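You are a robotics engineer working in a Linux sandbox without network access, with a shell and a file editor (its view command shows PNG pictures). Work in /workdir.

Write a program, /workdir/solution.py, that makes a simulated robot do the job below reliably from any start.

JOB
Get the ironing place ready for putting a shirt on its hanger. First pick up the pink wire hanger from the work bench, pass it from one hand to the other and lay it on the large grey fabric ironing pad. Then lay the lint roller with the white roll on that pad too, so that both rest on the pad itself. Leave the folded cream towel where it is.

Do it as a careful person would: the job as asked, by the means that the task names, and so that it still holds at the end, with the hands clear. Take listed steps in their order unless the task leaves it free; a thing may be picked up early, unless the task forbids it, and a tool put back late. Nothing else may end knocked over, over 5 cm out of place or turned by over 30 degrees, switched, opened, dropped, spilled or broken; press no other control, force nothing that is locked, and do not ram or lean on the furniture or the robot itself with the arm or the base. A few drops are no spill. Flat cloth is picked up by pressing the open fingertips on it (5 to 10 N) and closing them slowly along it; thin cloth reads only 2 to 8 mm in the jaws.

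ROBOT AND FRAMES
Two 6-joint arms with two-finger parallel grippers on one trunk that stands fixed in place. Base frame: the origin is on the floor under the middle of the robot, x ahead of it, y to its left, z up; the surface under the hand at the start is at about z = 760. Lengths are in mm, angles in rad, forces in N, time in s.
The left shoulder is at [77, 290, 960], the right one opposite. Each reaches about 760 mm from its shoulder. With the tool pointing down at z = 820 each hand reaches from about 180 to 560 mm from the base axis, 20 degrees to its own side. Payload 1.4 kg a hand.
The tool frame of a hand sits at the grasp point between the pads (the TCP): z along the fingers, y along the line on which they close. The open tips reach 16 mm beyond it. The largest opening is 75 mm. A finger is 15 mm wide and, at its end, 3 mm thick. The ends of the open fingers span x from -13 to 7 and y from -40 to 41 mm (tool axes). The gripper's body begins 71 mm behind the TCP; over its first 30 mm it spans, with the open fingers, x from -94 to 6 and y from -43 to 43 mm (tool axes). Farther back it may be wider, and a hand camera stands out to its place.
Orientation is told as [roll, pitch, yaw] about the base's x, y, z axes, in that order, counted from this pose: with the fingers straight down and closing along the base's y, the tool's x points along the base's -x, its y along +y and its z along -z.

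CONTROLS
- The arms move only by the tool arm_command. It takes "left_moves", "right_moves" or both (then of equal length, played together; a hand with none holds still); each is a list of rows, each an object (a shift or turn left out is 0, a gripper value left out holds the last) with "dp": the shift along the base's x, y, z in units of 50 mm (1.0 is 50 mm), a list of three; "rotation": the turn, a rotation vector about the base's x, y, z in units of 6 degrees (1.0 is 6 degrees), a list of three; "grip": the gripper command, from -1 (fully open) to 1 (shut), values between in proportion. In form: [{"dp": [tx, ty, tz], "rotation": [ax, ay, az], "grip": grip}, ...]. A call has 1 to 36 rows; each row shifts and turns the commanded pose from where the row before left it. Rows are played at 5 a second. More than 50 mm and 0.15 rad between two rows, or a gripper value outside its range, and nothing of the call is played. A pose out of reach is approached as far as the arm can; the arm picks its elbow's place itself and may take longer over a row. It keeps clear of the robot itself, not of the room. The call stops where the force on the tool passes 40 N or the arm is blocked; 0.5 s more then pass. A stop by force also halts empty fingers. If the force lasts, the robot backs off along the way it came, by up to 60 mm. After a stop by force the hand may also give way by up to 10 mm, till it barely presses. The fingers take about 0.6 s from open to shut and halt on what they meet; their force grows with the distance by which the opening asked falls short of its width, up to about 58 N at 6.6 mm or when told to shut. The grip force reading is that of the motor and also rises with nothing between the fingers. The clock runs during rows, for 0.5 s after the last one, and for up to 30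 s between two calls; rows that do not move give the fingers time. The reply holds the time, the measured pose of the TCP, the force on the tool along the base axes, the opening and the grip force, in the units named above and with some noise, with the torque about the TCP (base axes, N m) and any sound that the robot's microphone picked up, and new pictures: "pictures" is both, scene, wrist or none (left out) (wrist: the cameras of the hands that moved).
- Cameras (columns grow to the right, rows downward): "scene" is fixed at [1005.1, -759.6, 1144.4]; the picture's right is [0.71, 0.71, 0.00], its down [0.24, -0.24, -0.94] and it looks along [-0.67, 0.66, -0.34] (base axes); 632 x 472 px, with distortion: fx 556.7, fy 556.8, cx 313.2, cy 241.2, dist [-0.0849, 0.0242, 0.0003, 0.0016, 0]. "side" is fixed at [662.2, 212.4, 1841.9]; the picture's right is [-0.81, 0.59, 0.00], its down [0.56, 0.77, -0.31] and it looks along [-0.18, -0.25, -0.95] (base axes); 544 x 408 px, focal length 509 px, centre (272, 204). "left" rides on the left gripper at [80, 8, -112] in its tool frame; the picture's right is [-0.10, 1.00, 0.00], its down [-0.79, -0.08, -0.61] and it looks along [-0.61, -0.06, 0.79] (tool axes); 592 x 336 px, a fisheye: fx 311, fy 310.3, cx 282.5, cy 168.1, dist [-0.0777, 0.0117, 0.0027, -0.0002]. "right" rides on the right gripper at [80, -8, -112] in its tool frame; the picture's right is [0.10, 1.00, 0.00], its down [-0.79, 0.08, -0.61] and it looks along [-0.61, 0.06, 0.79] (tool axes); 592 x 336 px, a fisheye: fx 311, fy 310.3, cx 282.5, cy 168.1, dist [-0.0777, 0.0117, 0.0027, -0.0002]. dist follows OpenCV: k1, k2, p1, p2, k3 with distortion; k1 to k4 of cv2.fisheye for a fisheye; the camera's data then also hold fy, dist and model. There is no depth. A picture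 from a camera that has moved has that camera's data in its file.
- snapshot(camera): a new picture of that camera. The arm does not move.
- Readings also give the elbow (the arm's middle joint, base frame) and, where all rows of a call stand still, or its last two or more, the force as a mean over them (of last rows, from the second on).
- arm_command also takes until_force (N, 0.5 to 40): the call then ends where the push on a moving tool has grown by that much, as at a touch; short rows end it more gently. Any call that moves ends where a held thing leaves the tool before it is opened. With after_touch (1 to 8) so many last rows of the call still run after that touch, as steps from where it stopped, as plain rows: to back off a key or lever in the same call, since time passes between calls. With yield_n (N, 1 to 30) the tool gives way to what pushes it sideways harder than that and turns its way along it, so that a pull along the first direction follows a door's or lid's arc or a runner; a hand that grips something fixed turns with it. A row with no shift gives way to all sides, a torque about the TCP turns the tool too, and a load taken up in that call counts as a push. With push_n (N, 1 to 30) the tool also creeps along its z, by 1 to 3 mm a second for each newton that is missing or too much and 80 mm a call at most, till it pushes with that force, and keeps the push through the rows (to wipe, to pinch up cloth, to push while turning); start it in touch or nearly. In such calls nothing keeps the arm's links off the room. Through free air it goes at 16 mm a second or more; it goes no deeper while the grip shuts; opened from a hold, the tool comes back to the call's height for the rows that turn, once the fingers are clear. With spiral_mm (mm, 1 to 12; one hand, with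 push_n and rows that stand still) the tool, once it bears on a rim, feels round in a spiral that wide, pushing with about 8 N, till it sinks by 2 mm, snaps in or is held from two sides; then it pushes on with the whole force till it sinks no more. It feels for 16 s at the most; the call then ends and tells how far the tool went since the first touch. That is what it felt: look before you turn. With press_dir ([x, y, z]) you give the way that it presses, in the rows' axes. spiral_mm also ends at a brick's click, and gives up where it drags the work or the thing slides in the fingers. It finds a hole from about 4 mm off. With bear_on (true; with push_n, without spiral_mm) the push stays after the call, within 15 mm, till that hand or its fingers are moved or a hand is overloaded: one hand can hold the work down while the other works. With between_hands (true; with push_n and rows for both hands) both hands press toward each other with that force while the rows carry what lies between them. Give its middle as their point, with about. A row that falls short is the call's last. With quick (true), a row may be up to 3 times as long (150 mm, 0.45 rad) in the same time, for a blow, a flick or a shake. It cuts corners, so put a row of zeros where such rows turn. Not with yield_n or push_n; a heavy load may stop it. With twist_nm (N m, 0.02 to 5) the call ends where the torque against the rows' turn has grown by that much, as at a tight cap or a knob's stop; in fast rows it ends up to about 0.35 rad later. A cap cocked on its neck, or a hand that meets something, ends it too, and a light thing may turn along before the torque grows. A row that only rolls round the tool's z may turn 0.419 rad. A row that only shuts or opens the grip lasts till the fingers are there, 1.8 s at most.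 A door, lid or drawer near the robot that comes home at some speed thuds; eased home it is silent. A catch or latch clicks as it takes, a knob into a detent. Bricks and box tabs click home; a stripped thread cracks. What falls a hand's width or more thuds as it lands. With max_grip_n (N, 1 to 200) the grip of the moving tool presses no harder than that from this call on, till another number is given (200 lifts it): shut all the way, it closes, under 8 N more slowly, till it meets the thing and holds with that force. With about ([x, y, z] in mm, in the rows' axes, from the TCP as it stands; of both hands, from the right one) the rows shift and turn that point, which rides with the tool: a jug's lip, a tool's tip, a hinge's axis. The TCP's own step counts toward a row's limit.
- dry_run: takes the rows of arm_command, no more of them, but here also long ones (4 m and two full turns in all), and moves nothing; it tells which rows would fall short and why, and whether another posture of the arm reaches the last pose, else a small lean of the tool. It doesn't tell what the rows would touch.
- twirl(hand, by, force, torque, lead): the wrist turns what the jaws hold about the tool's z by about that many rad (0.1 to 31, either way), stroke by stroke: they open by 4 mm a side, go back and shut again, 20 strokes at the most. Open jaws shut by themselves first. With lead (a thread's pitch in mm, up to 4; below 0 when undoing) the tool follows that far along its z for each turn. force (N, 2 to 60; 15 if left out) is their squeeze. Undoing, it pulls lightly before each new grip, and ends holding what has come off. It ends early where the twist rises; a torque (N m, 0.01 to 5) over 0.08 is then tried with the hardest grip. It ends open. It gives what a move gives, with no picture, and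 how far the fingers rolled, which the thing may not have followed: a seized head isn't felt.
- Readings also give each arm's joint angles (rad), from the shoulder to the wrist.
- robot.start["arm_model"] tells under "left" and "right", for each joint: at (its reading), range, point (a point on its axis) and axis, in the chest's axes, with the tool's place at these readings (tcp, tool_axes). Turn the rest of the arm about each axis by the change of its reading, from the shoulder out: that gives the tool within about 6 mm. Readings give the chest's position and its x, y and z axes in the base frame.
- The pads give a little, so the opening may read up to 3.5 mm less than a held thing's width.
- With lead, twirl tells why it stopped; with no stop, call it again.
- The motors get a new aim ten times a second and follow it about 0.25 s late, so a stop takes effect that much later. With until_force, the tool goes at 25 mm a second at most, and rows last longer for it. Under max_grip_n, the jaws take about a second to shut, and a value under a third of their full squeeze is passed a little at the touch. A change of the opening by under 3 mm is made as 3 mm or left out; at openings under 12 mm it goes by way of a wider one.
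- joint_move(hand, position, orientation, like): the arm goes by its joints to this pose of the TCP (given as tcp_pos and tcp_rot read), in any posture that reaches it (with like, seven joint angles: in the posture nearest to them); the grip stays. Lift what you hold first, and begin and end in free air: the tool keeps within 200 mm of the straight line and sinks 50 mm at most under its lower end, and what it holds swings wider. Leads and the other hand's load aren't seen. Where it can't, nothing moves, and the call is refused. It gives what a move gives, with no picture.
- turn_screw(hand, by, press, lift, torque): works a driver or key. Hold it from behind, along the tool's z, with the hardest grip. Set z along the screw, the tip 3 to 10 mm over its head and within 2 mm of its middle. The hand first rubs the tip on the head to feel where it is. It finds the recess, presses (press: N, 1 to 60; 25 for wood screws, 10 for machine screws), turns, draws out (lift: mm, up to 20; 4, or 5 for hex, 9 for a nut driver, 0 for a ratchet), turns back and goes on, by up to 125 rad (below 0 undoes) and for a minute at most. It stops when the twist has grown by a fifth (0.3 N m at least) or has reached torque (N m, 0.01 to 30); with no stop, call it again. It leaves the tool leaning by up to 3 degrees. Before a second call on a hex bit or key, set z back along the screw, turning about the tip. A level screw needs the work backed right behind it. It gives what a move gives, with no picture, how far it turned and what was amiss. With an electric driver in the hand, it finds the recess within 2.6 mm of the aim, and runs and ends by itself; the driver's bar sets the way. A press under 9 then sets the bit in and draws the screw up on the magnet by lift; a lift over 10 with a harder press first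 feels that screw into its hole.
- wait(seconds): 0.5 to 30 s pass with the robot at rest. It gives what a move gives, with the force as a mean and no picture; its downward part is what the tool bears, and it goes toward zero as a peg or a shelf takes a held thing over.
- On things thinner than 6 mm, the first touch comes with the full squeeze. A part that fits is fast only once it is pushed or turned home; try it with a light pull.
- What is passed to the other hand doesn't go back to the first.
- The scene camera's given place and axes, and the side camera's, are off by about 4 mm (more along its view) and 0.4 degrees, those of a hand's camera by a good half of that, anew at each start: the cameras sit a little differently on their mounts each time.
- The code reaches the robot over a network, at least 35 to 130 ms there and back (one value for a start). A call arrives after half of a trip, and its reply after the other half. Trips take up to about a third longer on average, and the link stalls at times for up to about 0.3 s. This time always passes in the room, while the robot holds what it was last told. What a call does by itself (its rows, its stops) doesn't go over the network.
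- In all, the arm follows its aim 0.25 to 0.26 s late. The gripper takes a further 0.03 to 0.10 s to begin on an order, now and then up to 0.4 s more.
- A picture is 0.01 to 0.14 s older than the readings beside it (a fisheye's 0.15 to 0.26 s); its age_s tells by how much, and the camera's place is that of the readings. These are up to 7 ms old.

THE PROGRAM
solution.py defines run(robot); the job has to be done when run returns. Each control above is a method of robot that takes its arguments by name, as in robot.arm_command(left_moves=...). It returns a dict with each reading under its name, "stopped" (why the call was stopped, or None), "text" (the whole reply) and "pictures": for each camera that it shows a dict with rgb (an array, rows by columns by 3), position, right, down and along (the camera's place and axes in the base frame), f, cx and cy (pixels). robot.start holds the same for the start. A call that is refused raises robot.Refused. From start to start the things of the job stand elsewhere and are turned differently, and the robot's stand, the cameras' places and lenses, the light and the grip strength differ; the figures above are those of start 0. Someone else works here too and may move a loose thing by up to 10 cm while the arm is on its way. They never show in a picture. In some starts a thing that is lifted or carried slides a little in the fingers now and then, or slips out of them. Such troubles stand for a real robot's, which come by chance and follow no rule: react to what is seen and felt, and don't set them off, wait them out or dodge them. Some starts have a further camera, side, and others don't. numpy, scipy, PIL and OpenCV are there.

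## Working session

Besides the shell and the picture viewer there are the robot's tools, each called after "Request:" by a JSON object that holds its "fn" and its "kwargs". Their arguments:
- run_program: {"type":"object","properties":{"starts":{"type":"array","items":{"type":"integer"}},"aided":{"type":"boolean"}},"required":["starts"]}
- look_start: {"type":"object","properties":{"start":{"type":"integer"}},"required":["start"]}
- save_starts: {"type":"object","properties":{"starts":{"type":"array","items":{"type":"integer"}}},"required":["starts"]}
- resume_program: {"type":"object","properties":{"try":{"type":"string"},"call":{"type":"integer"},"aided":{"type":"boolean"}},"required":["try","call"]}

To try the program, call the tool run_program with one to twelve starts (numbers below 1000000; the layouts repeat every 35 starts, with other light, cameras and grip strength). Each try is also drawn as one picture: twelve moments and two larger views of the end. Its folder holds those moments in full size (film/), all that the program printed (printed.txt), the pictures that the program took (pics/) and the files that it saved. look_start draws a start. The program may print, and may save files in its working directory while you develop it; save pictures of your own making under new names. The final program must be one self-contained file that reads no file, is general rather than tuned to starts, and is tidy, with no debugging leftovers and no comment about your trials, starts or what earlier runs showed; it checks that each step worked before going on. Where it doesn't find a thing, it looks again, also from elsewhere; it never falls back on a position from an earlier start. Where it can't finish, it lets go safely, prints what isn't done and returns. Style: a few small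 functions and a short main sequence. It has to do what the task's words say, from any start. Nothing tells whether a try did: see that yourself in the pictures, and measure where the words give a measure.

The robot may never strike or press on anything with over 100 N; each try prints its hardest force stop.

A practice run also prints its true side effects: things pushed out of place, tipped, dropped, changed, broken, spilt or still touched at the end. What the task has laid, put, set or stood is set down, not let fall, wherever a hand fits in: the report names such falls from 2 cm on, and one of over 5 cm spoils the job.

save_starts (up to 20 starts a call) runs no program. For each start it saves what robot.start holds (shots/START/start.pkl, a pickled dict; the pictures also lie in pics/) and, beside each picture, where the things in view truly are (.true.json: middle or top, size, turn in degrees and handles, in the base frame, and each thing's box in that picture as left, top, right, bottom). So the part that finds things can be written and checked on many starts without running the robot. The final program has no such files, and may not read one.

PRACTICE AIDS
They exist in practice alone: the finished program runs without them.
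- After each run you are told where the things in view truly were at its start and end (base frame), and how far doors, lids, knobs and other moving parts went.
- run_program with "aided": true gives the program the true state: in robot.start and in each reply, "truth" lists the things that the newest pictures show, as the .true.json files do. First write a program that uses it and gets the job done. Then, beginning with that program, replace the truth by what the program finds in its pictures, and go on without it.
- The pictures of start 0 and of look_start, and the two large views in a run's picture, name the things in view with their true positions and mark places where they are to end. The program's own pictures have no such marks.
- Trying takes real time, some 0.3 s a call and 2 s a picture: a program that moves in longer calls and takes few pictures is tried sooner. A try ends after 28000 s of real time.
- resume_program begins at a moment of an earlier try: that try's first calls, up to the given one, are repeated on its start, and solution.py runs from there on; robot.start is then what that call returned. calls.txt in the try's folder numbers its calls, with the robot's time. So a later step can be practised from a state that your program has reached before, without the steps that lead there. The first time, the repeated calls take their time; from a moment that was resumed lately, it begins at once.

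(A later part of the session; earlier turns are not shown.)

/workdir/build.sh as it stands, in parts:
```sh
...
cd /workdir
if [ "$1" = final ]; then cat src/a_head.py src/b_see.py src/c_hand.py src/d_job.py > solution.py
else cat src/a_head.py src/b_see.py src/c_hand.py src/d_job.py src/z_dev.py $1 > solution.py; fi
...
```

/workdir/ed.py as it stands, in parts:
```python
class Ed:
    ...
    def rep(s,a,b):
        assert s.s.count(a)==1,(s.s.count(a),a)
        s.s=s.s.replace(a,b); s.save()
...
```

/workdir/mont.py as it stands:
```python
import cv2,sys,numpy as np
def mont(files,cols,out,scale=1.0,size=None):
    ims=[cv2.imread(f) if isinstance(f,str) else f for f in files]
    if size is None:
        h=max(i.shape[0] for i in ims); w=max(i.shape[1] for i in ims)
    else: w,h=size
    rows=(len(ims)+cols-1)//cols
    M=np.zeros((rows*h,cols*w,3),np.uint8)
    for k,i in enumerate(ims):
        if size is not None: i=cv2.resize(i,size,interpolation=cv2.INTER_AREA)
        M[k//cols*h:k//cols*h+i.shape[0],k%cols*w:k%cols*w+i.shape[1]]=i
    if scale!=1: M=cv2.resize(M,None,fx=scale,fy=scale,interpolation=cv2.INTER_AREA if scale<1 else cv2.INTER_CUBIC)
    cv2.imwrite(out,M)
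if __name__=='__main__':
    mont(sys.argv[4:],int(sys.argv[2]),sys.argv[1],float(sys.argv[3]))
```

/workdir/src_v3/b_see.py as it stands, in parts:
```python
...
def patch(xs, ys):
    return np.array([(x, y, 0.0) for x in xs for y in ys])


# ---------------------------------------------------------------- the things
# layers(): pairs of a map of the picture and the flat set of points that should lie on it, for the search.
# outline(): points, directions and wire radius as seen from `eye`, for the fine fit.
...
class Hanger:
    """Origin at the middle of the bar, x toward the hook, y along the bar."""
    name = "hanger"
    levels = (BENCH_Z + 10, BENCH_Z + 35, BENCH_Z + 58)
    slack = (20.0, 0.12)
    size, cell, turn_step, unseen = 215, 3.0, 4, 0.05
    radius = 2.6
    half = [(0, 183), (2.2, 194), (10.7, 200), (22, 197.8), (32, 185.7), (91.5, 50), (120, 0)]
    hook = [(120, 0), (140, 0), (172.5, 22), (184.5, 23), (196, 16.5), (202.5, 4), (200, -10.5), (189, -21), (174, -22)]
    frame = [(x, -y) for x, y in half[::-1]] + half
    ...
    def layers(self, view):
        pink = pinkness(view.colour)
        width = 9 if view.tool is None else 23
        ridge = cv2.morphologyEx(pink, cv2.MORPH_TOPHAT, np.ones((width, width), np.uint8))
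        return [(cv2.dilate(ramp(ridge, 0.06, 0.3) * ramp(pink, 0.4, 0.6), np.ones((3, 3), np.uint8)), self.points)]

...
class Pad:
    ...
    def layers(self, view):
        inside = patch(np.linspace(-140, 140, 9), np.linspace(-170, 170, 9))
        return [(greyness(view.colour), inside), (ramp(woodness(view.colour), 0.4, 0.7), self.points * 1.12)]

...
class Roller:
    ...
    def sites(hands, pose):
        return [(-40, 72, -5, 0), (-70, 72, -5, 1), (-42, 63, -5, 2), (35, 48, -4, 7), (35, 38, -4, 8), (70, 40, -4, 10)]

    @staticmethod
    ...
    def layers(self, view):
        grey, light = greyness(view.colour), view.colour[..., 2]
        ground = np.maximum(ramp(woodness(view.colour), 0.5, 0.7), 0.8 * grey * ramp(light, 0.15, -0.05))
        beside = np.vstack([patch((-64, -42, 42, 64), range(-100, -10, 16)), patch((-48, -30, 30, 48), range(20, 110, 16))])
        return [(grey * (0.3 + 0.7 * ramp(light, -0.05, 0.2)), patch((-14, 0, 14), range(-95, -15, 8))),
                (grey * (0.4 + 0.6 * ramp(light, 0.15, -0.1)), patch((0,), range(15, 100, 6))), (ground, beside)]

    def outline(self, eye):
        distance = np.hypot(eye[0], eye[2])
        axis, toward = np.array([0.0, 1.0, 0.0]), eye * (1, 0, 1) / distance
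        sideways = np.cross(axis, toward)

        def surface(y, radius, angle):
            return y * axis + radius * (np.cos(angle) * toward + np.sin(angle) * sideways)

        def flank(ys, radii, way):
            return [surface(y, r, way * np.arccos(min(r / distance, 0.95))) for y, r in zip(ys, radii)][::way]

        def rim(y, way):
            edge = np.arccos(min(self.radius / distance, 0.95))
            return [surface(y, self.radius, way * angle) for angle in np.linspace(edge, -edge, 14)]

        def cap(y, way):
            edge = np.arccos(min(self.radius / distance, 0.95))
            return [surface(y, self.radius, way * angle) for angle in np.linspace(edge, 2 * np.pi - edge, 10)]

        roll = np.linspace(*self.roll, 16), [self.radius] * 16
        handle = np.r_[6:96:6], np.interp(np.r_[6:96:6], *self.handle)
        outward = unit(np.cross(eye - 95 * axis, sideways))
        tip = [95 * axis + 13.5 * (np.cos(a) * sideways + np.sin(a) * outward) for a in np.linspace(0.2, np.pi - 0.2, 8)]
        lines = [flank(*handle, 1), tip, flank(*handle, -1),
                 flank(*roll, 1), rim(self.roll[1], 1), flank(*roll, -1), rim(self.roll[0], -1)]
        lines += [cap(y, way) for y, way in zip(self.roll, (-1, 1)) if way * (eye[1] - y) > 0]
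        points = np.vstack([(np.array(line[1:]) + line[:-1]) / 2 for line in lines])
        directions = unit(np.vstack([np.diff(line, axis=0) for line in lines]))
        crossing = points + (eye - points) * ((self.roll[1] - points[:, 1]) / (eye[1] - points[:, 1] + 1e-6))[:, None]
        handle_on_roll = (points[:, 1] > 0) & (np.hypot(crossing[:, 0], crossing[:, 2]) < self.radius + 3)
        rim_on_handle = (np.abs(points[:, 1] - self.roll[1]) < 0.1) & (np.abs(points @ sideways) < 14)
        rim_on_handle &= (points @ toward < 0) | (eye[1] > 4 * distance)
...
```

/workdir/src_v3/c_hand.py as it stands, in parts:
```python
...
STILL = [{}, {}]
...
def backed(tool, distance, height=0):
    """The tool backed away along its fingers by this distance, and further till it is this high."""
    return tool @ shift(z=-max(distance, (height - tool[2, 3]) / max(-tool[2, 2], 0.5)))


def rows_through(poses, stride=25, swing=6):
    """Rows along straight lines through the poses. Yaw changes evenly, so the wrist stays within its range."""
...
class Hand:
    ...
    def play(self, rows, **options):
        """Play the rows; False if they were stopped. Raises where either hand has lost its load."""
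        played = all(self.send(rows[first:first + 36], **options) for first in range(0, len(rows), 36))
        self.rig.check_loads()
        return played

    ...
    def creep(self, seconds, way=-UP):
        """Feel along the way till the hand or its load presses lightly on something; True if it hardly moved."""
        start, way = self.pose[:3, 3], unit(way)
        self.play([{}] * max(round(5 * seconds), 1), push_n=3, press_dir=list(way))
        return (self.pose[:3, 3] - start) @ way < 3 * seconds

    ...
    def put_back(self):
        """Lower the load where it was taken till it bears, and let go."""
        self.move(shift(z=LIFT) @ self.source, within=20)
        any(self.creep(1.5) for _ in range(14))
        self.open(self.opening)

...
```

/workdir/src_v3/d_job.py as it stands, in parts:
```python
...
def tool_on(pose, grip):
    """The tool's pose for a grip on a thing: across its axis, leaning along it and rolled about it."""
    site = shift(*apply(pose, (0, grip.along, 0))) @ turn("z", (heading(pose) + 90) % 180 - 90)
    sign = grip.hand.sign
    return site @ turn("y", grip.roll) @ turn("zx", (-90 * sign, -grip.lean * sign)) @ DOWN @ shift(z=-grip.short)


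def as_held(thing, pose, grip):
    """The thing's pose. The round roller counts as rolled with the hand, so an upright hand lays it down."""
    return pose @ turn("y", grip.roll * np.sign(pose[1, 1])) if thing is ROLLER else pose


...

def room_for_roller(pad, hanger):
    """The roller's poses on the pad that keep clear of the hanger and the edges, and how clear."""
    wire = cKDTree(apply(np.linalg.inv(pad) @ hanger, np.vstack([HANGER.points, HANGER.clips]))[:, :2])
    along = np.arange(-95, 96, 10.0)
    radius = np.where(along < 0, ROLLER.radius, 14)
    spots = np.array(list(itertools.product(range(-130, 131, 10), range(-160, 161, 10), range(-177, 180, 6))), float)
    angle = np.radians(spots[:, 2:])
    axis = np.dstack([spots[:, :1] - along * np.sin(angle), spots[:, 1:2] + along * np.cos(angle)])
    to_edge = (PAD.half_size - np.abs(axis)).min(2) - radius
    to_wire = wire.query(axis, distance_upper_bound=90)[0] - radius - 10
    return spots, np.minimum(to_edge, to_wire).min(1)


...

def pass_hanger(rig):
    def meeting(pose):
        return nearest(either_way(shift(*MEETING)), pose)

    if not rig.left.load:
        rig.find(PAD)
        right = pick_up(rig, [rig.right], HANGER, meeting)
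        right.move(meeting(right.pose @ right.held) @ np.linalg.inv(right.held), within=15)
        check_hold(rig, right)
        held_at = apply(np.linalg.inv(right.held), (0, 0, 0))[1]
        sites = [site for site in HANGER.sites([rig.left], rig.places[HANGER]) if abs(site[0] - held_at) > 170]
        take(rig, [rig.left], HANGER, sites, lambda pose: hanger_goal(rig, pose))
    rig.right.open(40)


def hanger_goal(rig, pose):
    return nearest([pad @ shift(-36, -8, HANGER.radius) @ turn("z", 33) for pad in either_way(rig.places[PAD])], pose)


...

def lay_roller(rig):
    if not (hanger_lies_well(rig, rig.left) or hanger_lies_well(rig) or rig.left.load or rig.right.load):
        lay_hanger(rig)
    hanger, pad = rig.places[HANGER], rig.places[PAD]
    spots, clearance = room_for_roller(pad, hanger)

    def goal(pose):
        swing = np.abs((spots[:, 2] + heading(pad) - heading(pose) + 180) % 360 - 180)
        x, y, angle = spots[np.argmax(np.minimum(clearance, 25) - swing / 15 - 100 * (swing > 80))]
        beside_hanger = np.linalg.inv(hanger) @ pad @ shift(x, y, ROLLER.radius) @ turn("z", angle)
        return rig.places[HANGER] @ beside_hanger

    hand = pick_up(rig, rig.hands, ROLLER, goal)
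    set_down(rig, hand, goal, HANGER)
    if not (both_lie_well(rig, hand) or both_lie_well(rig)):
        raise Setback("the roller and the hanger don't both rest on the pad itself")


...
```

```bash
cd /workdir && python3 - <<'EOF'
from ed import Ed
b=Ed('src/b_see.py')
b.rep("""        return [(-40, 72, -5, 0), (-70, 72, -5, 1), (-42, 63, -5, 2), (35, 48, -4, 7), (35, 38, -4, 8), (70, 40, -4, 10)]
""","""        on_roll = [(-40, 72, -5, 0), (-70, 72, -5, 1), (-42, 63, -5, 2)]
        return on_roll + [(35, 48, -4, 7), (35, 38, -4, 8), (70, 40, -4, 10)]
""")
b.rep("""        beside = np.vstack([patch((-64, -42, 42, 64), range(-100, -10, 16)), patch((-48, -30, 30, 48), range(20, 110, 16))])
""","""        beside = np.vstack([patch((-64, -42, 42, 64), range(-100, -10, 16)),
                            patch((-48, -30, 30, 48), range(20, 110, 16))])
""")
b.rep("""        tip = [95 * axis + 13.5 * (np.cos(a) * sideways + np.sin(a) * outward) for a in np.linspace(0.2, np.pi - 0.2, 8)]
""","""        tip = [95 * axis + 13.5 * (np.cos(angle) * sideways + np.sin(angle) * outward)
               for angle in np.linspace(0.2, np.pi - 0.2, 8)]
""")
b.rep("""        def rim(y, way):
            edge = np.arccos(min(self.radius / distance, 0.95))
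""","""        def rim(y, way):
""")
b.rep("""        def cap(y, way):
            edge = np.arccos(min(self.radius / distance, 0.95))
""","""        def cap(y, way):
""")
b.rep("""        sideways = np.cross(axis, toward)
""","""        sideways, edge = np.cross(axis, toward), np.arccos(min(self.radius / distance, 0.95))
""")
b.rep('''    """Origin at the middle of the bar, x toward the hook, y along the bar."""''','''    """Origin at the middle of the bar, x toward the hook, y along the bar. It is gripped by the bar, off the clips."""''')
b.rep("""# layers(): pairs""","""# levels: the heights at which it may lie; slack: how far its height and tilt may be off these.
# size, cell, turn_step, unseen: the search template's radius, grid and turn, and the worth of a hidden point.
# layers(): pairs""")
d=Ed('src/d_job.py')
d.rep('''def room_for_roller(pad, hanger):
    """The roller's poses on the pad that keep clear of the hanger and the edges, and how clear."""''','''def room_for_roller(pad, hanger):
    """Places (x, y, turn) for the roller on the pad, and how clear each is of the hanger and the edges."""''')
d.rep('''def pass_hanger(rig):
''','''def pass_hanger(rig):
    """The right hand lifts the hanger and holds it out; it lets go once the left hand has it."""
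''')
d.rep('''def hanger_goal(rig, pose):
''','''def hanger_goal(rig, pose):
    """The hanger lies aslant, which keeps it on the pad and leaves a corner free for the roller."""
''')
d.rep('''def lay_roller(rig):
''','''def lay_roller(rig):
    """With the hanger still in its place, lay the roller beside it, turning it as little as may be."""
''')
EOF
./build.sh final && awk 'length>120{print FILENAME": "FNR": "length}' solution.py; sed -n '/^# -* taking and laying/,$p' solution.py
```

```text
884 solution.py
# ---------------------------------------------------------------- taking and laying

def tool_on(pose, grip):
    """The tool's pose for a grip on a thing: across its axis, leaning along it and rolled about it."""
    site = shift(*apply(pose, (0, grip.along, 0))) @ turn("z", (heading(pose) + 90) % 180 - 90)
    sign = grip.hand.sign
    return site @ turn("y", grip.roll) @ turn("zx", (-90 * sign, -grip.lean * sign)) @ DOWN @ shift(z=-grip.short)


def as_held(thing, pose, grip):
    """The thing's pose. The round roller counts as rolled with the hand, so an upright hand lays it down."""
    return pose @ turn("y", grip.roll * np.sign(pose[1, 1])) if thing is ROLLER else pose


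def strain(tool, grip):
    """Grows as a pose nears the end of the arm's reach or of its wrist's turn, the arms' base plate or the wall."""
    x, y = apply(tool, (0, 0, WRIST))[:2] - (60, 300 * grip.hand.sign)
    twist = abs(tool_angles(tool)[2] - np.degrees(np.arctan2(y, x)))
    nearest_x = 200 + grip.opening / 2 - grip.roll
    excess = np.hypot(x, y) - 430, twist - 108, nearest_x - tool[0, 3], grip.hand.overhang(backed(tool, 50))
    return np.sum(np.maximum(excess, 0) / (15, 3, 2, 5))


def choose_grip(hands, thing, pose, sites, goal, failed):
    """The easiest grip with which one of the hands reaches the thing and can bring it to goal(pose)."""
    options, end = [], goal(pose)
    for hand, (along, opening, short, cost), lean, roll in itertools.product(hands, sites, LEANS, ROLLS):
        if thing is ROLLER and along > 0 > hand.sign * pose[1, 1] and (lean > 15 or along < 60):
            continue  # the fingers would lean on the roll
        short += abs(roll) * thing.widths(along)[0] / 117  # the lower finger of a rolled hand meets the bench sooner
        grip = SimpleNamespace(hand=hand, along=along, opening=opening, short=short, lean=lean, roll=roll)
        tools = tool_on(pose, grip), end @ np.linalg.inv(as_held(thing, pose, grip)) @ tool_on(pose, grip)
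        cost += abs(lean - 15) / 10 + abs(roll) / 10 + 6 * (abs(roll) > 25) + sum(strain(tool, grip) for tool in tools)
        cost += sum(2 * (other.hand is hand) + 5 * (abs(other.along - along) < 5) for other in failed)
        options.append((cost, grip, tools))
    for _, grip, (first, last) in sorted(options, key=lambda option: option[0])[:80]:
        if not grip.hand.other.load:
            grip.hand.other.park()
        grip.hand.open(grip.opening)
        if grip.hand.can_reach(backed(first, HOVER), first, shift(z=LIFT) @ first, shift(z=OVER_PAD) @ last, last):
            return grip
    raise Setback(f"the {thing.name} is out of reach")


def close_in(rig, thing, grip):
    """Steer toward the thing by the hand's own camera; False if it is not quite where it was thought to be."""
    hand = grip.hand
    for distance, height, allowed in ((HOVER, CLEAR_Z - 15, 40), (60, 0, 12)):
        aim = tool_on(rig.places[thing], grip)
        hand.move(backed(aim, distance, height), within=distance / 9)
        pose = rig.spot(thing, hand.look())
        if pose is None:
            raise Setback(f"the {hand.side} hand doesn't see the {thing.name}")
        if apart(aim, tool_on(pose, grip)) > allowed or not hand.can_reach(tool_on(pose, grip)):
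            hand.move(backed(aim, HOVER), within=20)
            return False
    return True


def straddle(hand, tool):
    """Bring the open fingers gently to the tool's pose or till they touch; return how far short they stay."""
    def way():
        return tool[:3, 3] - hand.pose[:3, 3]

    hand.move(backed(tool, 55), within=5)
    all(hand.play(rows_through([hand.pose, backed(tool, rest)], 8) + STILL, until_force=10) for rest in (25, 0))
    for _ in range(6):
        missing = way() @ tool[:3, 2]
        if missing < 2.5 or hand.creep(min(missing / 12, 1), way()):
            break
    return way() @ tool[:3, 2]


def grasp(rig, thing, grip):
    """Close the fingers on the thing, and check by their width that they hold it."""
    hand, (least, most) = grip.hand, thing.widths(grip.along)
    if straddle(hand, tool_on(rig.places[thing], grip)) + grip.short > FINGERTIP + 6:
        raise Setback(f"something keeps the {hand.side} hand from the {thing.name}")
    hand.shut()
    if hand.width < least:  # too shallow, or above the thing
        hand.open(grip.opening)
        hand.creep(1)
        hand.shut()
    if not least <= hand.width <= most:
        hand.open(grip.opening)
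        raise Setback(f"the {hand.side} hand missed the {thing.name}")
    hand.load, hand.held = thing, np.linalg.inv(hand.pose) @ as_held(thing, rig.places[thing], grip)
    hand.source, hand.opening = hand.pose, grip.opening


def take(rig, hands, thing, sites, goal):
    """Grip the thing with one of the hands, planning anew where it has moved, and return that hand."""
    failed, planned = rig.failed, []
    for _ in range(6):
        grip = choose_grip(hands, thing, rig.places[thing], sites, goal, failed + planned[1:])
        planned.append(grip)
        rig.failed = failed + [grip]  # until it holds
        grip.hand.withdraw()
        if close_in(rig, thing, grip):
            grasp(rig, thing, grip)
            rig.failed = []
            return grip.hand
    raise Setback(f"the {thing.name} doesn't stay in one place")


def check_hold(rig, hand):
    """Look how the load sits in the fingers now, where it may have slid or swung, and return the view."""
    view, expected = hand.look(), hand.pose @ hand.held
    layers = hand.load.layers(view)
    swung = [hand.pose @ turn("y", angle) @ hand.held for angle in range(-27, 28, 9)]
    fits = [best_fit(hand.load, view, layers, [pose @ shift(y=y) for y in (-15, 0, 15)]) for pose in swung]
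    trust = [found.score - apart(expected, found.pose) / 250 for found in fits]
    if max(trust) > AS_EXPECTED[0]:
        hand.held = np.linalg.inv(hand.pose) @ fits[np.argmax(trust)].pose
    rig.places[hand.load] = hand.pose @ hand.held
    return view


def pick_up(rig, hands, thing, goal):
    """Find the thing on the bench, lift it, and return the hand that holds it."""
    for hand in hands:
        if hand.load is thing:
            return hand
    rig.find(thing)
    hand = take(rig, hands, thing, thing.sites(hands, rig.places[thing]), goal)
    hand.move(shift(z=LIFT) @ hand.pose, within=20)
    check_hold(rig, hand)
    return hand


def set_down(rig, hand, goal, landmark):
    """Lower the load onto the pad at goal(pose), steering by the landmark; let go and back away."""
    thing = hand.load

    def aim():
        return goal(hand.pose @ hand.held) @ np.linalg.inv(hand.held)

    level_part = step_between(hand.pose, aim()) * (0.6, 0.6, 0, 0.6, 0.6, 0.6)
    hand.move(nudged(hand.pose, level_part), within=25)
    for _ in range(3):
        hover = shift(z=OVER_PAD) @ aim()
        hand.move(hover, within=10)
        view = check_hold(rig, hand)
        if thing is ROLLER:
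            view.mask(apply(rig.places[ROLLER], ROLLER.hull))
        rig.spot(landmark, view)
        if apart(hover, shift(z=OVER_PAD) @ aim()) < 20:
            break
    hand.move(shift(z=25) @ aim(), within=5)
    if not any(hand.creep(seconds) for seconds in (2, 1, 1, 1, 1, 1)):
        raise Setback(f"the {thing.name} doesn't touch down")
    rig.places[thing] = hand.pose @ hand.held
    hand.open(hand.opening)
    hand.withdraw(CLEAR_Z + 30)


# ---------------------------------------------------------------- the job

def nearest(poses, pose):
    return max(poses, key=lambda option: option[:3, 1] @ pose[:3, 1])


def either_way(pose):
    return pose, pose @ turn("z", 180)


def room_for_roller(pad, hanger):
    """Places (x, y, turn) for the roller on the pad, and how clear each is of the hanger and the edges."""
    wire = cKDTree(apply(np.linalg.inv(pad) @ hanger, np.vstack([HANGER.points, HANGER.clips]))[:, :2])
    along = np.arange(-95, 96, 10.0)
    radius = np.where(along < 0, ROLLER.radius, 14)
    spots = np.array(list(itertools.product(range(-130, 131, 10), range(-160, 161, 10), range(-177, 180, 6))), float)
    angle = np.radians(spots[:, 2:])
    axis = np.dstack([spots[:, :1] - along * np.sin(angle), spots[:, 1:2] + along * np.cos(angle)])
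    to_edge = (PAD.half_size - np.abs(axis)).min(2) - radius
    to_wire = wire.query(axis, distance_upper_bound=90)[0] - radius - 10
    return spots, np.minimum(to_edge, to_wire).min(1)


def rests_on_pad(thing, pose, pad):
    points = apply(np.linalg.inv(pad) @ pose, thing.points)
    inside = np.all(np.abs(points[:, :2]) < PAD.half_size + 5, 1)
    return inside.mean() > 0.9 and np.abs(points[:, 2] - thing.radius).max() < 25


def hanger_lies_well(rig, first=None):
    return rests_on_pad(HANGER, *rig.find(HANGER, PAD, first=first))


def both_lie_well(rig, first=None):
    roller, hanger, pad = rig.find(ROLLER, HANGER, PAD, first=first)
    gap = cKDTree(apply(hanger, HANGER.points)[:, :2]).query(apply(roller, ROLLER.points)[:, :2])[0].min()
    return gap > 18 and rests_on_pad(ROLLER, roller, pad) and rests_on_pad(HANGER, hanger, pad)


def pass_hanger(rig):
    """The right hand lifts the hanger and holds it out; it lets go once the left hand has it."""
    def meeting(pose):
        return nearest(either_way(shift(*MEETING)), pose)

    if not rig.left.load:
        rig.find(PAD)
        right = pick_up(rig, [rig.right], HANGER, meeting)
        right.move(meeting(right.pose @ right.held) @ np.linalg.inv(right.held), within=15)
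        check_hold(rig, right)
        held_at = apply(np.linalg.inv(right.held), (0, 0, 0))[1]
        sites = [site for site in HANGER.sites([rig.left], rig.places[HANGER]) if abs(site[0] - held_at) > 170]
        take(rig, [rig.left], HANGER, sites, lambda pose: hanger_goal(rig, pose))
    rig.right.open(40)


def hanger_goal(rig, pose):
    """The hanger lies aslant, which keeps it on the pad and leaves a corner free for the roller."""
    return nearest([pad @ shift(-36, -8, HANGER.radius) @ turn("z", 33) for pad in either_way(rig.places[PAD])], pose)


def lay_hanger(rig):
    def goal(pose):
        return hanger_goal(rig, pose)

    rig.right.park()
    set_down(rig, pick_up(rig, [rig.left], HANGER, goal), goal, PAD)
    if not (hanger_lies_well(rig, rig.left) or hanger_lies_well(rig)):
        raise Setback("the hanger doesn't rest on the pad")


def lay_roller(rig):
    """With the hanger still in its place, lay the roller beside it, turning it as little as may be."""
    if not (hanger_lies_well(rig, rig.left) or hanger_lies_well(rig) or rig.left.load or rig.right.load):
        lay_hanger(rig)
    hanger, pad = rig.places[HANGER], rig.places[PAD]
    spots, clearance = room_for_roller(pad, hanger)

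    def goal(pose):
        swing = np.abs((spots[:, 2] + heading(pad) - heading(pose) + 180) % 360 - 180)
        x, y, angle = spots[np.argmax(np.minimum(clearance, 25) - swing / 15 - 100 * (swing > 80))]
        beside_hanger = np.linalg.inv(hanger) @ pad @ shift(x, y, ROLLER.radius) @ turn("z", angle)
        return rig.places[HANGER] @ beside_hanger

    hand = pick_up(rig, rig.hands, ROLLER, goal)
    set_down(rig, hand, goal, HANGER)
    if not (both_lie_well(rig, hand) or both_lie_well(rig)):
        raise Setback("the roller and the hanger don't both rest on the pad itself")


def persist(step, rig, tries=12):
    """Try the step till it works. After every second setback, and so after the last, loads are put back."""
    for attempt in range(tries):
        try:
            step(rig)
            return True
        except (Setback, rig.robot.Refused) as setback:
            print(f"Setback: {setback}.")
        for hand in rig.hands:
            with contextlib.suppress(Setback):
                if hand.load and attempt % 2:
                    hand.put_back()
                if not hand.load:
                    hand.withdraw()
    return False


def run(robot):
    rig = Rig(robot)
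    to_do = [(pass_hanger, "pass the hanger from one hand to the other"),
             (lay_hanger, "lay the hanger on the pad"),
             (lay_roller, "lay the lint roller on the pad")]
    while to_do and persist(to_do[0][0], rig):
        del to_do[0]
    for hand in rig.hands:
        hand.park()
    print("Not done: " + "; ".join(words for _, words in to_do) if to_do else "Done.")
```

```bash
cd /workdir && python3 - <<'EOF'
from ed import Ed
d=Ed('src/d_job.py')
d.rep("""    all(hand.play(rows_through([hand.pose, backed(tool, rest)], 8) + STILL, until_force=10) for rest in (25, 0))
""","""    for rest in (25, 0):
        if not hand.play(rows_through([hand.pose, backed(tool, rest)], 8) + STILL, until_force=10):
            break
""")
d.rep("""        tools = tool_on(pose, grip), end @ np.linalg.inv(as_held(thing, pose, grip)) @ tool_on(pose, grip)
""","""        first = tool_on(pose, grip)
        tools = first, end @ np.linalg.inv(as_held(thing, pose, grip)) @ first
""")
c=Ed('src/c_hand.py')
c.rep("""        any(self.creep(1.5) for _ in range(14))
""","""        for _ in range(14):
            if self.creep(1.5):
                break
""")
EOF
./build.sh final && awk 'length>120{print FILENAME": "FNR": "length}' solution.py; grep -n "truth\|pickle\|open(\"\|import" solution.py; cp solution.py final_v1.py; md5sum solution.py
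```

```text
889 solution.py
6:import contextlib
7:import itertools
8:from types import SimpleNamespace
10:import cv2
11:import numpy as np
12:from scipy.ndimage import gaussian_filter
13:from scipy.spatial import cKDTree
14:from scipy.spatial.transform import Rotation
f85678c354f45e60e66ac5fe71edcc7b  solution.py
```

Request:
{"fn": "run_program", "kwargs": {"starts": [1015,1018,1021,1024,1027,1030,1033,1036,1039,1042,1045,1048]}}

```text
start 1015: the program ran to its end; ended at 164 s after 118 calls; force stops 0; side effects: none; picture: runs/022_start1015/film.png
truly, at the start (base frame, mm): wire hanger middle [634.0, -200.0, 818.0], turned 90.0 degrees; ironing pad middle [520.0, 230.0, 767.0], turned 90.0 degrees; lint roller middle [401.0, -156.0, 786.0], turned 90.0 degrees; left bench drawer middle [462.0, 183.0, 632.0], slid to 0.0 (shut 0.0, open 330.0); folded hand towel middle [545.0, -191.0, 787.0], turned 90.0 degrees; middle bench drawer middle [462.0, -270.0, 632.0], slid to 0.0 (shut 0.0, open 330.0)
truly, at the end (base frame, mm): wire hanger middle [565.0, 273.0, 776.0], turned 123.0 degrees; ironing pad middle [520.0, 230.0, 767.0], turned 90.0 degrees; lint roller middle [455.0, 159.0, 800.0], turned 118.0 degrees; bench light switch rocker middle [330.0, 495.0, 1243.0], turned to 7.0 degrees (shut -7.0, open 7.0); door handle middle [-57.0, 532.0, 1000.0], turned to -0.0 degrees (shut 0.0, open 40.0); left bench drawer middle [462.0, 183.0, 632.0], slid to 0.0 (shut 0.0, open 330.0)
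truly, parts that move: left bench drawer slides from 0 (shut) to 330 (open) mm: 0 at the start, 0 to 0 on the way, 0 at the end; middle bench drawer slides from 0 (shut) to 330 (open) mm: 0 at the start, 0 to 0 on the way, 0 at the end; door handle turns from 0 (shut) to 40 (open) degrees: -0 at the start, -0 to -0 on the way, -0 at the end; right bench drawer slides from 0 (shut) to 330 (open) mm: 0 at the start, 0 to 0 on the way, 0 at the end; bench light switch rocker turns from -7 (shut) to 7 (open) degrees: 7 at the start, 7 to 7 on the way, 7 at the end
Setback: the roller slipped out of the left hand.
Setback: the left hand doesn't see the roller.
Done.

start 1018: the program ran to its end; ended at 115 s after 72 calls; force stops 0; side effects: none; picture: runs/022_start1018/film.png
truly, at the start (base frame, mm): wire hanger middle [484.0, -100.0, 818.0], turned 90.0 degrees; ironing pad middle [370.0, 330.0, 767.0], turned 90.0 degrees; lint roller middle [207.0, -111.0, 786.0], turned -81.0 degrees; iron cord middle [487.0, 571.0, 916.0]; folded hand towel middle [395.0, -91.0, 787.0], turned 90.0 degrees; right bench drawer middle [312.0, -623.0, 632.0], slid to 0.0 (shut 0.0, open 330.0)
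truly, at the end (base frame, mm): wire hanger middle [412.0, 370.0, 776.0], turned 122.0 degrees; ironing pad middle [370.0, 330.0, 767.0], turned 90.0 degrees; lint roller middle [295.0, 269.0, 800.0], turned -63.0 degrees; iron cord middle [487.0, 571.0, 916.0]; right bench drawer middle [312.0, -623.0, 632.0], slid to 0.0 (shut 0.0, open 330.0); bench light switch rocker middle [180.0, 595.0, 1243.0], turned to 7.0 degrees (shut -7.0, open 7.0)
truly, parts that move: right bench drawer slides from 0 (shut) to 330 (open) mm: 0 at the start, 0 to 0 on the way, 0 at the end; bench light switch rocker turns from -7 (shut) to 7 (open) degrees: 7 at the start, 7 to 7 on the way, 7 at the end
Done.

start 1021: the program ran to its end; ended at 134 s after 85 calls; force stops 0; side effects: none; picture: runs/022_start1021/film.png
truly, at the start (base frame, mm): wire hanger middle [634.0, -200.0, 818.0], turned 90.0 degrees; ironing pad middle [520.0, 230.0, 767.0], turned 90.0 degrees; lint roller middle [392.0, -125.0, 786.0], turned -94.0 degrees; left bench drawer middle [462.0, 184.0, 632.0], slid to 0.0 (shut 0.0, open 330.0); folded hand towel middle [545.0, -191.0, 787.0], turned 90.0 degrees; middle bench drawer middle [463.0, -270.0, 632.0], slid to 0.0 (shut 0.0, open 330.0)
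truly, at the end (base frame, mm): wire hanger middle [568.0, 272.0, 776.0], turned 123.0 degrees; ironing pad middle [520.0, 230.0, 767.0], turned 90.0 degrees; lint roller middle [440.0, 168.0, 800.0], turned -62.0 degrees; bench light switch rocker middle [330.0, 495.0, 1243.0], turned to 7.0 degrees (shut -7.0, open 7.0); door handle middle [-57.0, 532.0, 1000.0], turned to -0.0 degrees (shut 0.0, open 40.0); left bench drawer middle [462.0, 184.0, 632.0], slid to 0.0 (shut 0.0, open 330.0)
truly, parts that move: left bench drawer slides from 0 (shut) to 330 (open) mm: 0 at the start, 0 to 0 on the way, 0 at the end; middle bench drawer slides from 0 (shut) to 330 (open) mm: 0 at the start, 0 to 0 on the way, 0 at the end; door handle turns from 0 (shut) to 40 (open) degrees: -0 at the start, -0 to -0 on the way, -0 at the end; bench light switch rocker turns from -7 (shut) to 7 (open) degrees: 7 at the start, 7 to 7 on the way, 7 at the end
Done.

start 1024: the program ran to its end; ended at 129 s after 88 calls; force stops 0; side effects: none; picture: runs/022_start1024/film.png
truly, at the start (base frame, mm): wire hanger middle [534.0, -250.0, 818.0], turned 90.0 degrees; ironing pad middle [420.0, 180.0, 767.0], turned 90.0 degrees; lint roller middle [266.0, -254.0, 786.0], turned 78.0 degrees; folded hand towel middle [445.0, -241.0, 787.0], turned 90.0 degrees; left bench drawer middle [362.0, 133.0, 632.0], slid to 0.0 (shut 0.0, open 330.0); middle bench drawer middle [362.0, -320.0, 632.0], slid to 0.0 (shut 0.0, open 330.0); iron cord middle [537.0, 421.0, 916.0]
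truly, at the end (base frame, mm): wire hanger middle [448.0, 239.0, 776.0], turned 130.0 degrees; ironing pad middle [420.0, 180.0, 767.0], turned 90.0 degrees; lint roller middle [362.0, 103.0, 800.0], turned 123.0 degrees; bench light switch rocker middle [230.0, 445.0, 1243.0], turned to 7.0 degrees (shut -7.0, open 7.0); iron cord middle [537.0, 421.0, 916.0]; folded hand towel middle [445.0, -241.0, 787.0], turned 90.0 degrees; left bench drawer middle [362.0, 133.0, 632.0], slid to 0.0 (shut 0.0, open 330.0); middle bench drawer middle [362.0, -320.0, 632.0], slid to 0.0 (shut 0.0, open 330.0); iron plug middle [480.0, 448.0, 1300.0], turned 0.0 degrees
truly, parts that move: left bench drawer slides from 0 (shut) to 330 (open) mm: 0 at the start, 0 to 0 on the way, 0 at the end; middle bench drawer slides from 0 (shut) to 330 (open) mm: 0 at the start, 0 to 0 on the way, 0 at the end; door handle turns from 0 (shut) to 40 (open) degrees: -0 at the start, -0 to -0 on the way, -0 at the end; bench light switch rocker turns from -7 (shut) to 7 (open) degrees: 7 at the start, 7 to 7 on the way, 7 at the end
Done.

start 1027: the program ran to its end; ended at 118 s after 75 calls; force stops 0; side effects: none; picture: runs/022_start1027/film.png
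truly, at the start (base frame, mm): wire hanger middle [584.0, -150.0, 818.0], turned 90.0 degrees; ironing pad middle [470.0, 280.0, 767.0], turned 90.0 degrees; lint roller middle [335.0, -89.0, 786.0], turned -95.0 degrees; folded hand towel middle [495.0, -141.0, 787.0], turned 90.0 degrees; left bench drawer middle [412.0, 233.0, 632.0], slid to 0.0 (shut 0.0, open 330.0); middle bench drawer middle [412.0, -220.0, 632.0], slid to 0.0 (shut 0.0, open 330.0); right bench drawer middle [412.0, -673.0, 632.0], slid to 0.0 (shut 0.0, open 330.0)
truly, at the end (base frame, mm): wire hanger middle [518.0, 317.0, 776.0], turned 120.0 degrees; ironing pad middle [470.0, 280.0, 767.0], turned 90.0 degrees; lint roller middle [381.0, 234.0, 800.0], turned -69.0 degrees; bench light switch rocker middle [280.0, 545.0, 1243.0], turned to 7.0 degrees (shut -7.0, open 7.0); left bench drawer middle [412.0, 233.0, 632.0], slid to 0.0 (shut 0.0, open 330.0); iron cord middle [587.0, 521.0, 916.0]
truly, parts that move: left bench drawer slides from 0 (shut) to 330 (open) mm: 0 at the start, 0 to 0 on the way, 0 at the end; middle bench drawer slides from 0 (shut) to 330 (open) mm: 0 at the start, 0 to 0 on the way, 0 at the end; right bench drawer slides from 0 (shut) to 330 (open) mm: 0 at the start, 0 to 0 on the way, 0 at the end; bench light switch rocker turns from -7 (shut) to 7 (open) degrees: 7 at the start, 7 to 7 on the way, 7 at the end
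Done.

start 1030: the program ran to its end; ended at 211 s after 268 calls; force stops 0; side effects: none; picture: runs/022_start1030/film.png
truly, at the start (base frame, mm): wire hanger middle [634.0, -200.0, 818.0], turned 90.0 degrees; ironing pad middle [520.0, 230.0, 767.0], turned 90.0 degrees; lint roller middle [368.0, -180.0, 786.0], turned -106.0 degrees; left bench drawer middle [462.0, 184.0, 632.0], slid to 0.0 (shut 0.0, open 330.0); iron cord middle [637.0, 471.0, 916.0]; bench light switch rocker middle [330.0, 495.0, 1243.0], turned to 7.0 degrees (shut -7.0, open 7.0); folded hand towel middle [545.0, -191.0, 787.0], turned 90.0 degrees; middle bench drawer middle [463.0, -270.0, 632.0], slid to 0.0 (shut 0.0, open 330.0)
truly, at the end (base frame, mm): wire hanger middle [565.0, 270.0, 776.0], turned 124.0 degrees; ironing pad middle [520.0, 230.0, 767.0], turned 90.0 degrees; lint roller middle [451.0, 156.0, 800.0], turned -63.0 degrees; bench light switch rocker middle [330.0, 495.0, 1243.0], turned to 7.0 degrees (shut -7.0, open 7.0); door handle middle [-57.0, 532.0, 1000.0], turned to -0.0 degrees (shut 0.0, open 40.0); left bench drawer middle [462.0, 184.0, 632.0], slid to 0.0 (shut 0.0, open 330.0)
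truly, parts that move: left bench drawer slides from 0 (shut) to 330 (open) mm: 0 at the start, 0 to 0 on the way, 0 at the end; bench light switch rocker turns from -7 (shut) to 7 (open) degrees: 7 at the start, 7 to 7 on the way, 7 at the end; middle bench drawer slides from 0 (shut) to 330 (open) mm: 0 at the start, 0 to 0 on the way, 0 at the end; door handle turns from 0 (shut) to 40 (open) degrees: -0 at the start, -0 to -0 on the way, -0 at the end; right bench drawer slides from 0 (shut) to 330 (open) mm: 0 at the start, 0 to 0 on the way, 0 at the end
Setback: the roller is out of reach.
Done.

start 1033: the program ran to its end; ended at 121 s after 82 calls; force stops 0; side effects: none; picture: runs/022_start1033/film.png
truly, at the start (base frame, mm): wire hanger middle [484.0, -250.0, 818.0], turned 90.0 degrees; ironing pad middle [370.0, 180.0, 767.0], turned 90.0 degrees; lint roller middle [207.0, -185.0, 786.0], turned 91.0 degrees; iron cord middle [487.0, 421.0, 916.0]; folded hand towel middle [395.0, -241.0, 787.0], turned 90.0 degrees
truly, at the end (base frame, mm): wire hanger middle [413.0, 224.0, 776.0], turned 124.0 degrees; ironing pad middle [370.0, 180.0, 767.0], turned 90.0 degrees; lint roller middle [303.0, 108.0, 800.0], turned 117.0 degrees; iron cord middle [487.0, 421.0, 916.0]; bench light switch rocker middle [180.0, 445.0, 1243.0], turned to 7.0 degrees (shut -7.0, open 7.0); folded hand towel middle [395.0, -241.0, 787.0], turned 90.0 degrees; iron plug middle [430.0, 448.0, 1300.0], turned 0.0 degrees
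truly, parts that move: bench light switch rocker turns from -7 (shut) to 7 (open) degrees: 7 at the start, 7 to 7 on the way, 7 at the end
Done.

start 1036: the program ran to its end; ended at 113 s after 71 calls; force stops 0; side effects: none; picture: runs/022_start1036/film.png
truly, at the start (base frame, mm): wire hanger middle [584.0, -100.0, 818.0], turned 90.0 degrees; ironing pad middle [470.0, 330.0, 767.0], turned 90.0 degrees; lint roller middle [304.0, -96.0, 786.0], turned 90.0 degrees; left bench drawer middle [412.0, 283.0, 632.0], slid to 0.0 (shut 0.0, open 330.0); folded hand towel middle [495.0, -91.0, 787.0], turned 90.0 degrees; right bench drawer middle [412.0, -623.0, 632.0], slid to 0.0 (shut 0.0, open 330.0); middle bench drawer middle [412.0, -170.0, 632.0], slid to 0.0 (shut 0.0, open 330.0); iron cord middle [587.0, 571.0, 916.0]
truly, at the end (base frame, mm): wire hanger middle [513.0, 373.0, 776.0], turned 124.0 degrees; ironing pad middle [470.0, 330.0, 767.0], turned 90.0 degrees; lint roller middle [409.0, 259.0, 800.0], turned 117.0 degrees; left bench drawer middle [412.0, 283.0, 632.0], slid to 0.0 (shut 0.0, open 330.0); right bench drawer middle [412.0, -623.0, 632.0], slid to 0.0 (shut 0.0, open 330.0)
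truly, parts that move: left bench drawer slides from 0 (shut) to 330 (open) mm: 0 at the start, 0 to 0 on the way, 0 at the end; right bench drawer slides from 0 (shut) to 330 (open) mm: 0 at the start, 0 to 0 on the way, 0 at the end; middle bench drawer slides from 0 (shut) to 330 (open) mm: 0 at the start, 0 to 0 on the way, 0 at the end
Done.

start 1039: the program ran to its end; ended at 121 s after 83 calls; force stops 0; side effects: none; picture: runs/022_start1039/film.png
truly, at the start (base frame, mm): wire hanger middle [484.0, -200.0, 818.0], turned 90.0 degrees; ironing pad middle [370.0, 230.0, 767.0], turned 90.0 degrees; lint roller middle [213.0, -117.0, 786.0], turned 79.0 degrees; folded hand towel middle [395.0, -191.0, 787.0], turned 90.0 degrees; iron cord middle [487.0, 471.0, 916.0]; bench light switch rocker middle [180.0, 495.0, 1243.0], turned to 7.0 degrees (shut -7.0, open 7.0)
truly, at the end (base frame, mm): wire hanger middle [416.0, 278.0, 776.0], turned 123.0 degrees; ironing pad middle [370.0, 230.0, 767.0], turned 90.0 degrees; lint roller middle [311.0, 157.0, 800.0], turned 117.0 degrees; iron cord middle [487.0, 471.0, 916.0]; bench light switch rocker middle [180.0, 495.0, 1243.0], turned to 7.0 degrees (shut -7.0, open 7.0); folded hand towel middle [395.0, -191.0, 787.0], turned 90.0 degrees; iron plug middle [430.0, 498.0, 1300.0], turned 0.0 degrees
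truly, parts that move: bench light switch rocker turns from -7 (shut) to 7 (open) degrees: 7 at the start, 7 to 7 on the way, 7 at the end
Done.

start 1042: the program ran to its end; ended at 144 s after 91 calls; force stops 0; side effects: none; picture: runs/022_start1042/film.png
truly, at the start (base frame, mm): wire hanger middle [534.0, -200.0, 818.0], turned 90.0 degrees; ironing pad middle [420.0, 230.0, 767.0], turned 90.0 degrees; lint roller middle [265.0, -189.0, 786.0], turned -76.0 degrees; left bench drawer middle [362.0, 183.0, 632.0], slid to 0.0 (shut 0.0, open 330.0); folded hand towel middle [445.0, -191.0, 787.0], turned 90.0 degrees; iron cord middle [537.0, 471.0, 916.0]; bench light switch rocker middle [230.0, 495.0, 1243.0], turned to 7.0 degrees (shut -7.0, open 7.0); middle bench drawer middle [362.0, -270.0, 632.0], slid to 0.0 (shut 0.0, open 330.0)
truly, at the end (base frame, mm): wire hanger middle [460.0, 277.0, 776.0], turned 124.0 degrees; ironing pad middle [420.0, 230.0, 767.0], turned 90.0 degrees; lint roller middle [352.0, 164.0, 800.0], turned -62.0 degrees; bench light switch rocker middle [230.0, 495.0, 1243.0], turned to 7.0 degrees (shut -7.0, open 7.0); iron cord middle [537.0, 471.0, 916.0]; left bench drawer middle [362.0, 183.0, 632.0], slid to 0.0 (shut 0.0, open 330.0); folded hand towel middle [445.0, -191.0, 787.0], turned 90.0 degrees; middle bench drawer middle [362.0, -270.0, 632.0], slid to 0.0 (shut 0.0, open 330.0)
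truly, parts that move: left bench drawer slides from 0 (shut) to 330 (open) mm: 0 at the start, 0 to 0 on the way, 0 at the end; bench light switch rocker turns from -7 (shut) to 7 (open) degrees: 7 at the start, 7 to 7 on the way, 7 at the end; middle bench drawer slides from 0 (shut) to 330 (open) mm: 0 at the start, 0 to 0 on the way, 0 at the end; right bench drawer slides from 0 (shut) to 330 (open) mm: 0 at the start, 0 to 0 on the way, 0 at the end
Setback: the roller slipped out of the left hand.
Done.

start 1045: the program ran to its end; ended at 119 s after 79 calls; force stops 0; side effects: none; picture: runs/022_start1045/film.png
truly, at the start (base frame, mm): wire hanger middle [584.0, -150.0, 818.0], turned 90.0 degrees; ironing pad middle [470.0, 280.0, 767.0], turned 90.0 degrees; lint roller middle [355.0, -55.0, 786.0], turned 92.0 degrees; left bench drawer middle [412.0, 233.0, 632.0], slid to 0.0 (shut 0.0, open 330.0); folded hand towel middle [495.0, -141.0, 787.0], turned 90.0 degrees; middle bench drawer middle [412.0, -220.0, 632.0], slid to 0.0 (shut 0.0, open 330.0); iron cord middle [587.0, 521.0, 916.0]; right bench drawer middle [412.0, -673.0, 632.0], slid to 0.0 (shut 0.0, open 330.0)
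truly, at the end (base frame, mm): wire hanger middle [517.0, 326.0, 776.0], turned 123.0 degrees; ironing pad middle [470.0, 280.0, 767.0], turned 90.0 degrees; lint roller middle [402.0, 208.0, 800.0], turned 117.0 degrees; bench light switch rocker middle [280.0, 545.0, 1243.0], turned to 7.0 degrees (shut -7.0, open 7.0); left bench drawer middle [412.0, 233.0, 632.0], slid to 0.0 (shut 0.0, open 330.0); iron cord middle [587.0, 521.0, 916.0]; right bench drawer middle [412.0, -673.0, 632.0], slid to 0.0 (shut 0.0, open 330.0); door handle middle [-107.0, 582.0, 1000.0], turned to -0.0 degrees (shut 0.0, open 40.0)
truly, parts that move: left bench drawer slides from 0 (shut) to 330 (open) mm: 0 at the start, 0 to 0 on the way, 0 at the end; middle bench drawer slides from 0 (shut) to 330 (open) mm: 0 at the start, 0 to 0 on the way, 0 at the end; right bench drawer slides from 0 (shut) to 330 (open) mm: 0 at the start, 0 to 0 on the way, 0 at the end; door handle turns from 0 (shut) to 40 (open) degrees: -0 at the start, -0 to -0 on the way, -0 at the end; bench light switch rocker turns from -7 (shut) to 7 (open) degrees: 7 at the start, 7 to 7 on the way, 7 at the end
Done.

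start 1048: the program ran to its end; ended at 115 s after 74 calls; force stops 0; side effects: none; picture: runs/022_start1048/film.png
truly, at the start (base frame, mm): wire hanger middle [584.0, -200.0, 818.0], turned 90.0 degrees; ironing pad middle [470.0, 230.0, 767.0], turned 90.0 degrees; lint roller middle [328.0, -84.0, 786.0], turned 83.0 degrees; left bench drawer middle [412.0, 183.0, 632.0], slid to 0.0 (shut 0.0, open 330.0); iron cord middle [587.0, 471.0, 916.0]; folded hand towel middle [495.0, -191.0, 787.0], turned 90.0 degrees; bench light switch rocker middle [280.0, 495.0, 1243.0], turned to 7.0 degrees (shut -7.0, open 7.0); middle bench drawer middle [412.0, -270.0, 632.0], slid to 0.0 (shut 0.0, open 330.0)
truly, at the end (base frame, mm): wire hanger middle [518.0, 285.0, 776.0], turned 124.0 degrees; ironing pad middle [470.0, 230.0, 767.0], turned 90.0 degrees; lint roller middle [416.0, 157.0, 800.0], turned 124.0 degrees; bench light switch rocker middle [280.0, 495.0, 1243.0], turned to 7.0 degrees (shut -7.0, open 7.0); iron cord middle [587.0, 471.0, 916.0]; left bench drawer middle [412.0, 183.0, 632.0], slid to 0.0 (shut 0.0, open 330.0); door handle middle [-107.0, 532.0, 1000.0], turned to -0.0 degrees (shut 0.0, open 40.0); folded hand towel middle [495.0, -191.0, 787.0], turned 90.0 degrees; middle bench drawer middle [412.0, -270.0, 632.0], slid to 0.0 (shut 0.0, open 330.0)
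truly, parts that move: left bench drawer slides from 0 (shut) to 330 (open) mm: 0 at the start, 0 to 0 on the way, 0 at the end; bench light switch rocker turns from -7 (shut) to 7 (open) degrees: 7 at the start, 7 to 7 on the way, 7 at the end; middle bench drawer slides from 0 (shut) to 330 (open) mm: 0 at the start, 0 to 0 on the way, 0 at the end; door handle turns from 0 (shut) to 40 (open) degrees: -0 at the start, -0 to -0 on the way, -0 at the end; right bench drawer slides from 0 (shut) to 330 (open) mm: 0 at the start, 0 to 0 on the way, 0 at the end
Done.
```

```bash
cd /workdir && ls runs/022_start1030 runs/022_start1030/pics | head -50; sed -n 44,75p runs/022_start1030/calls.txt | cut -c1-200; grep -n "def tpose" -A12 lg.py ev.py cam.py | head -30
```

```text
runs/022_start1030:
calls.txt
film
film.png
pics
printed.txt
solution.py

runs/022_start1030/pics:
000_left.json
000_left.png
000_right.json
000_right.png
000_scene.json
000_scene.png
000_side.json
000_side.png
001_side.json
001_side.png
002_side.json
002_side.png
009_right.json
009_right.png
012_right.json
012_right.png
021_right.json
021_right.png
023_right.json
023_right.png
028_left.json
028_left.png
032_left.json
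032_left.png
045_left.json
045_left.png
053_left.json
053_left.png
054_left.json
054_left.png
055_side.json
055_side.png
061_left.json
061_left.png
064_left.json
064_left.png
194_left.json
194_left.png
195_side.json
195_side.png
268_left.json
44 68.2 s snapshot
45 69.9 s snapshot
46 72.4 s arm_command
47 72.5 s dry_run
48 77.2 s arm_command
49 77.3 s snapshot
50 78.2 s dry_run
51 79.8 s arm_command
52 79.9 s snapshot
53 81.9 s arm_command
54 84.2 s arm_command
55 88.5 s arm_command
56 89.9 s arm_command
57 90.0 s dry_run
58 90.0 s dry_run
59 90.1 s dry_run
60 90.2 s dry_run
61 90.3 s dry_run
62 90.3 s dry_run
63 90.4 s dry_run
64 90.5 s dry_run
65 90.5 s dry_run
66 90.6 s dry_run
67 90.7 s dry_run
68 90.7 s dry_run
69 90.8 s dry_run
70 90.9 s dry_run
71 90.9 s dry_run
72 91.0 s dry_run
73 91.1 s dry_run
74 91.1 s dry_run
75 91.2 s dry_run
```

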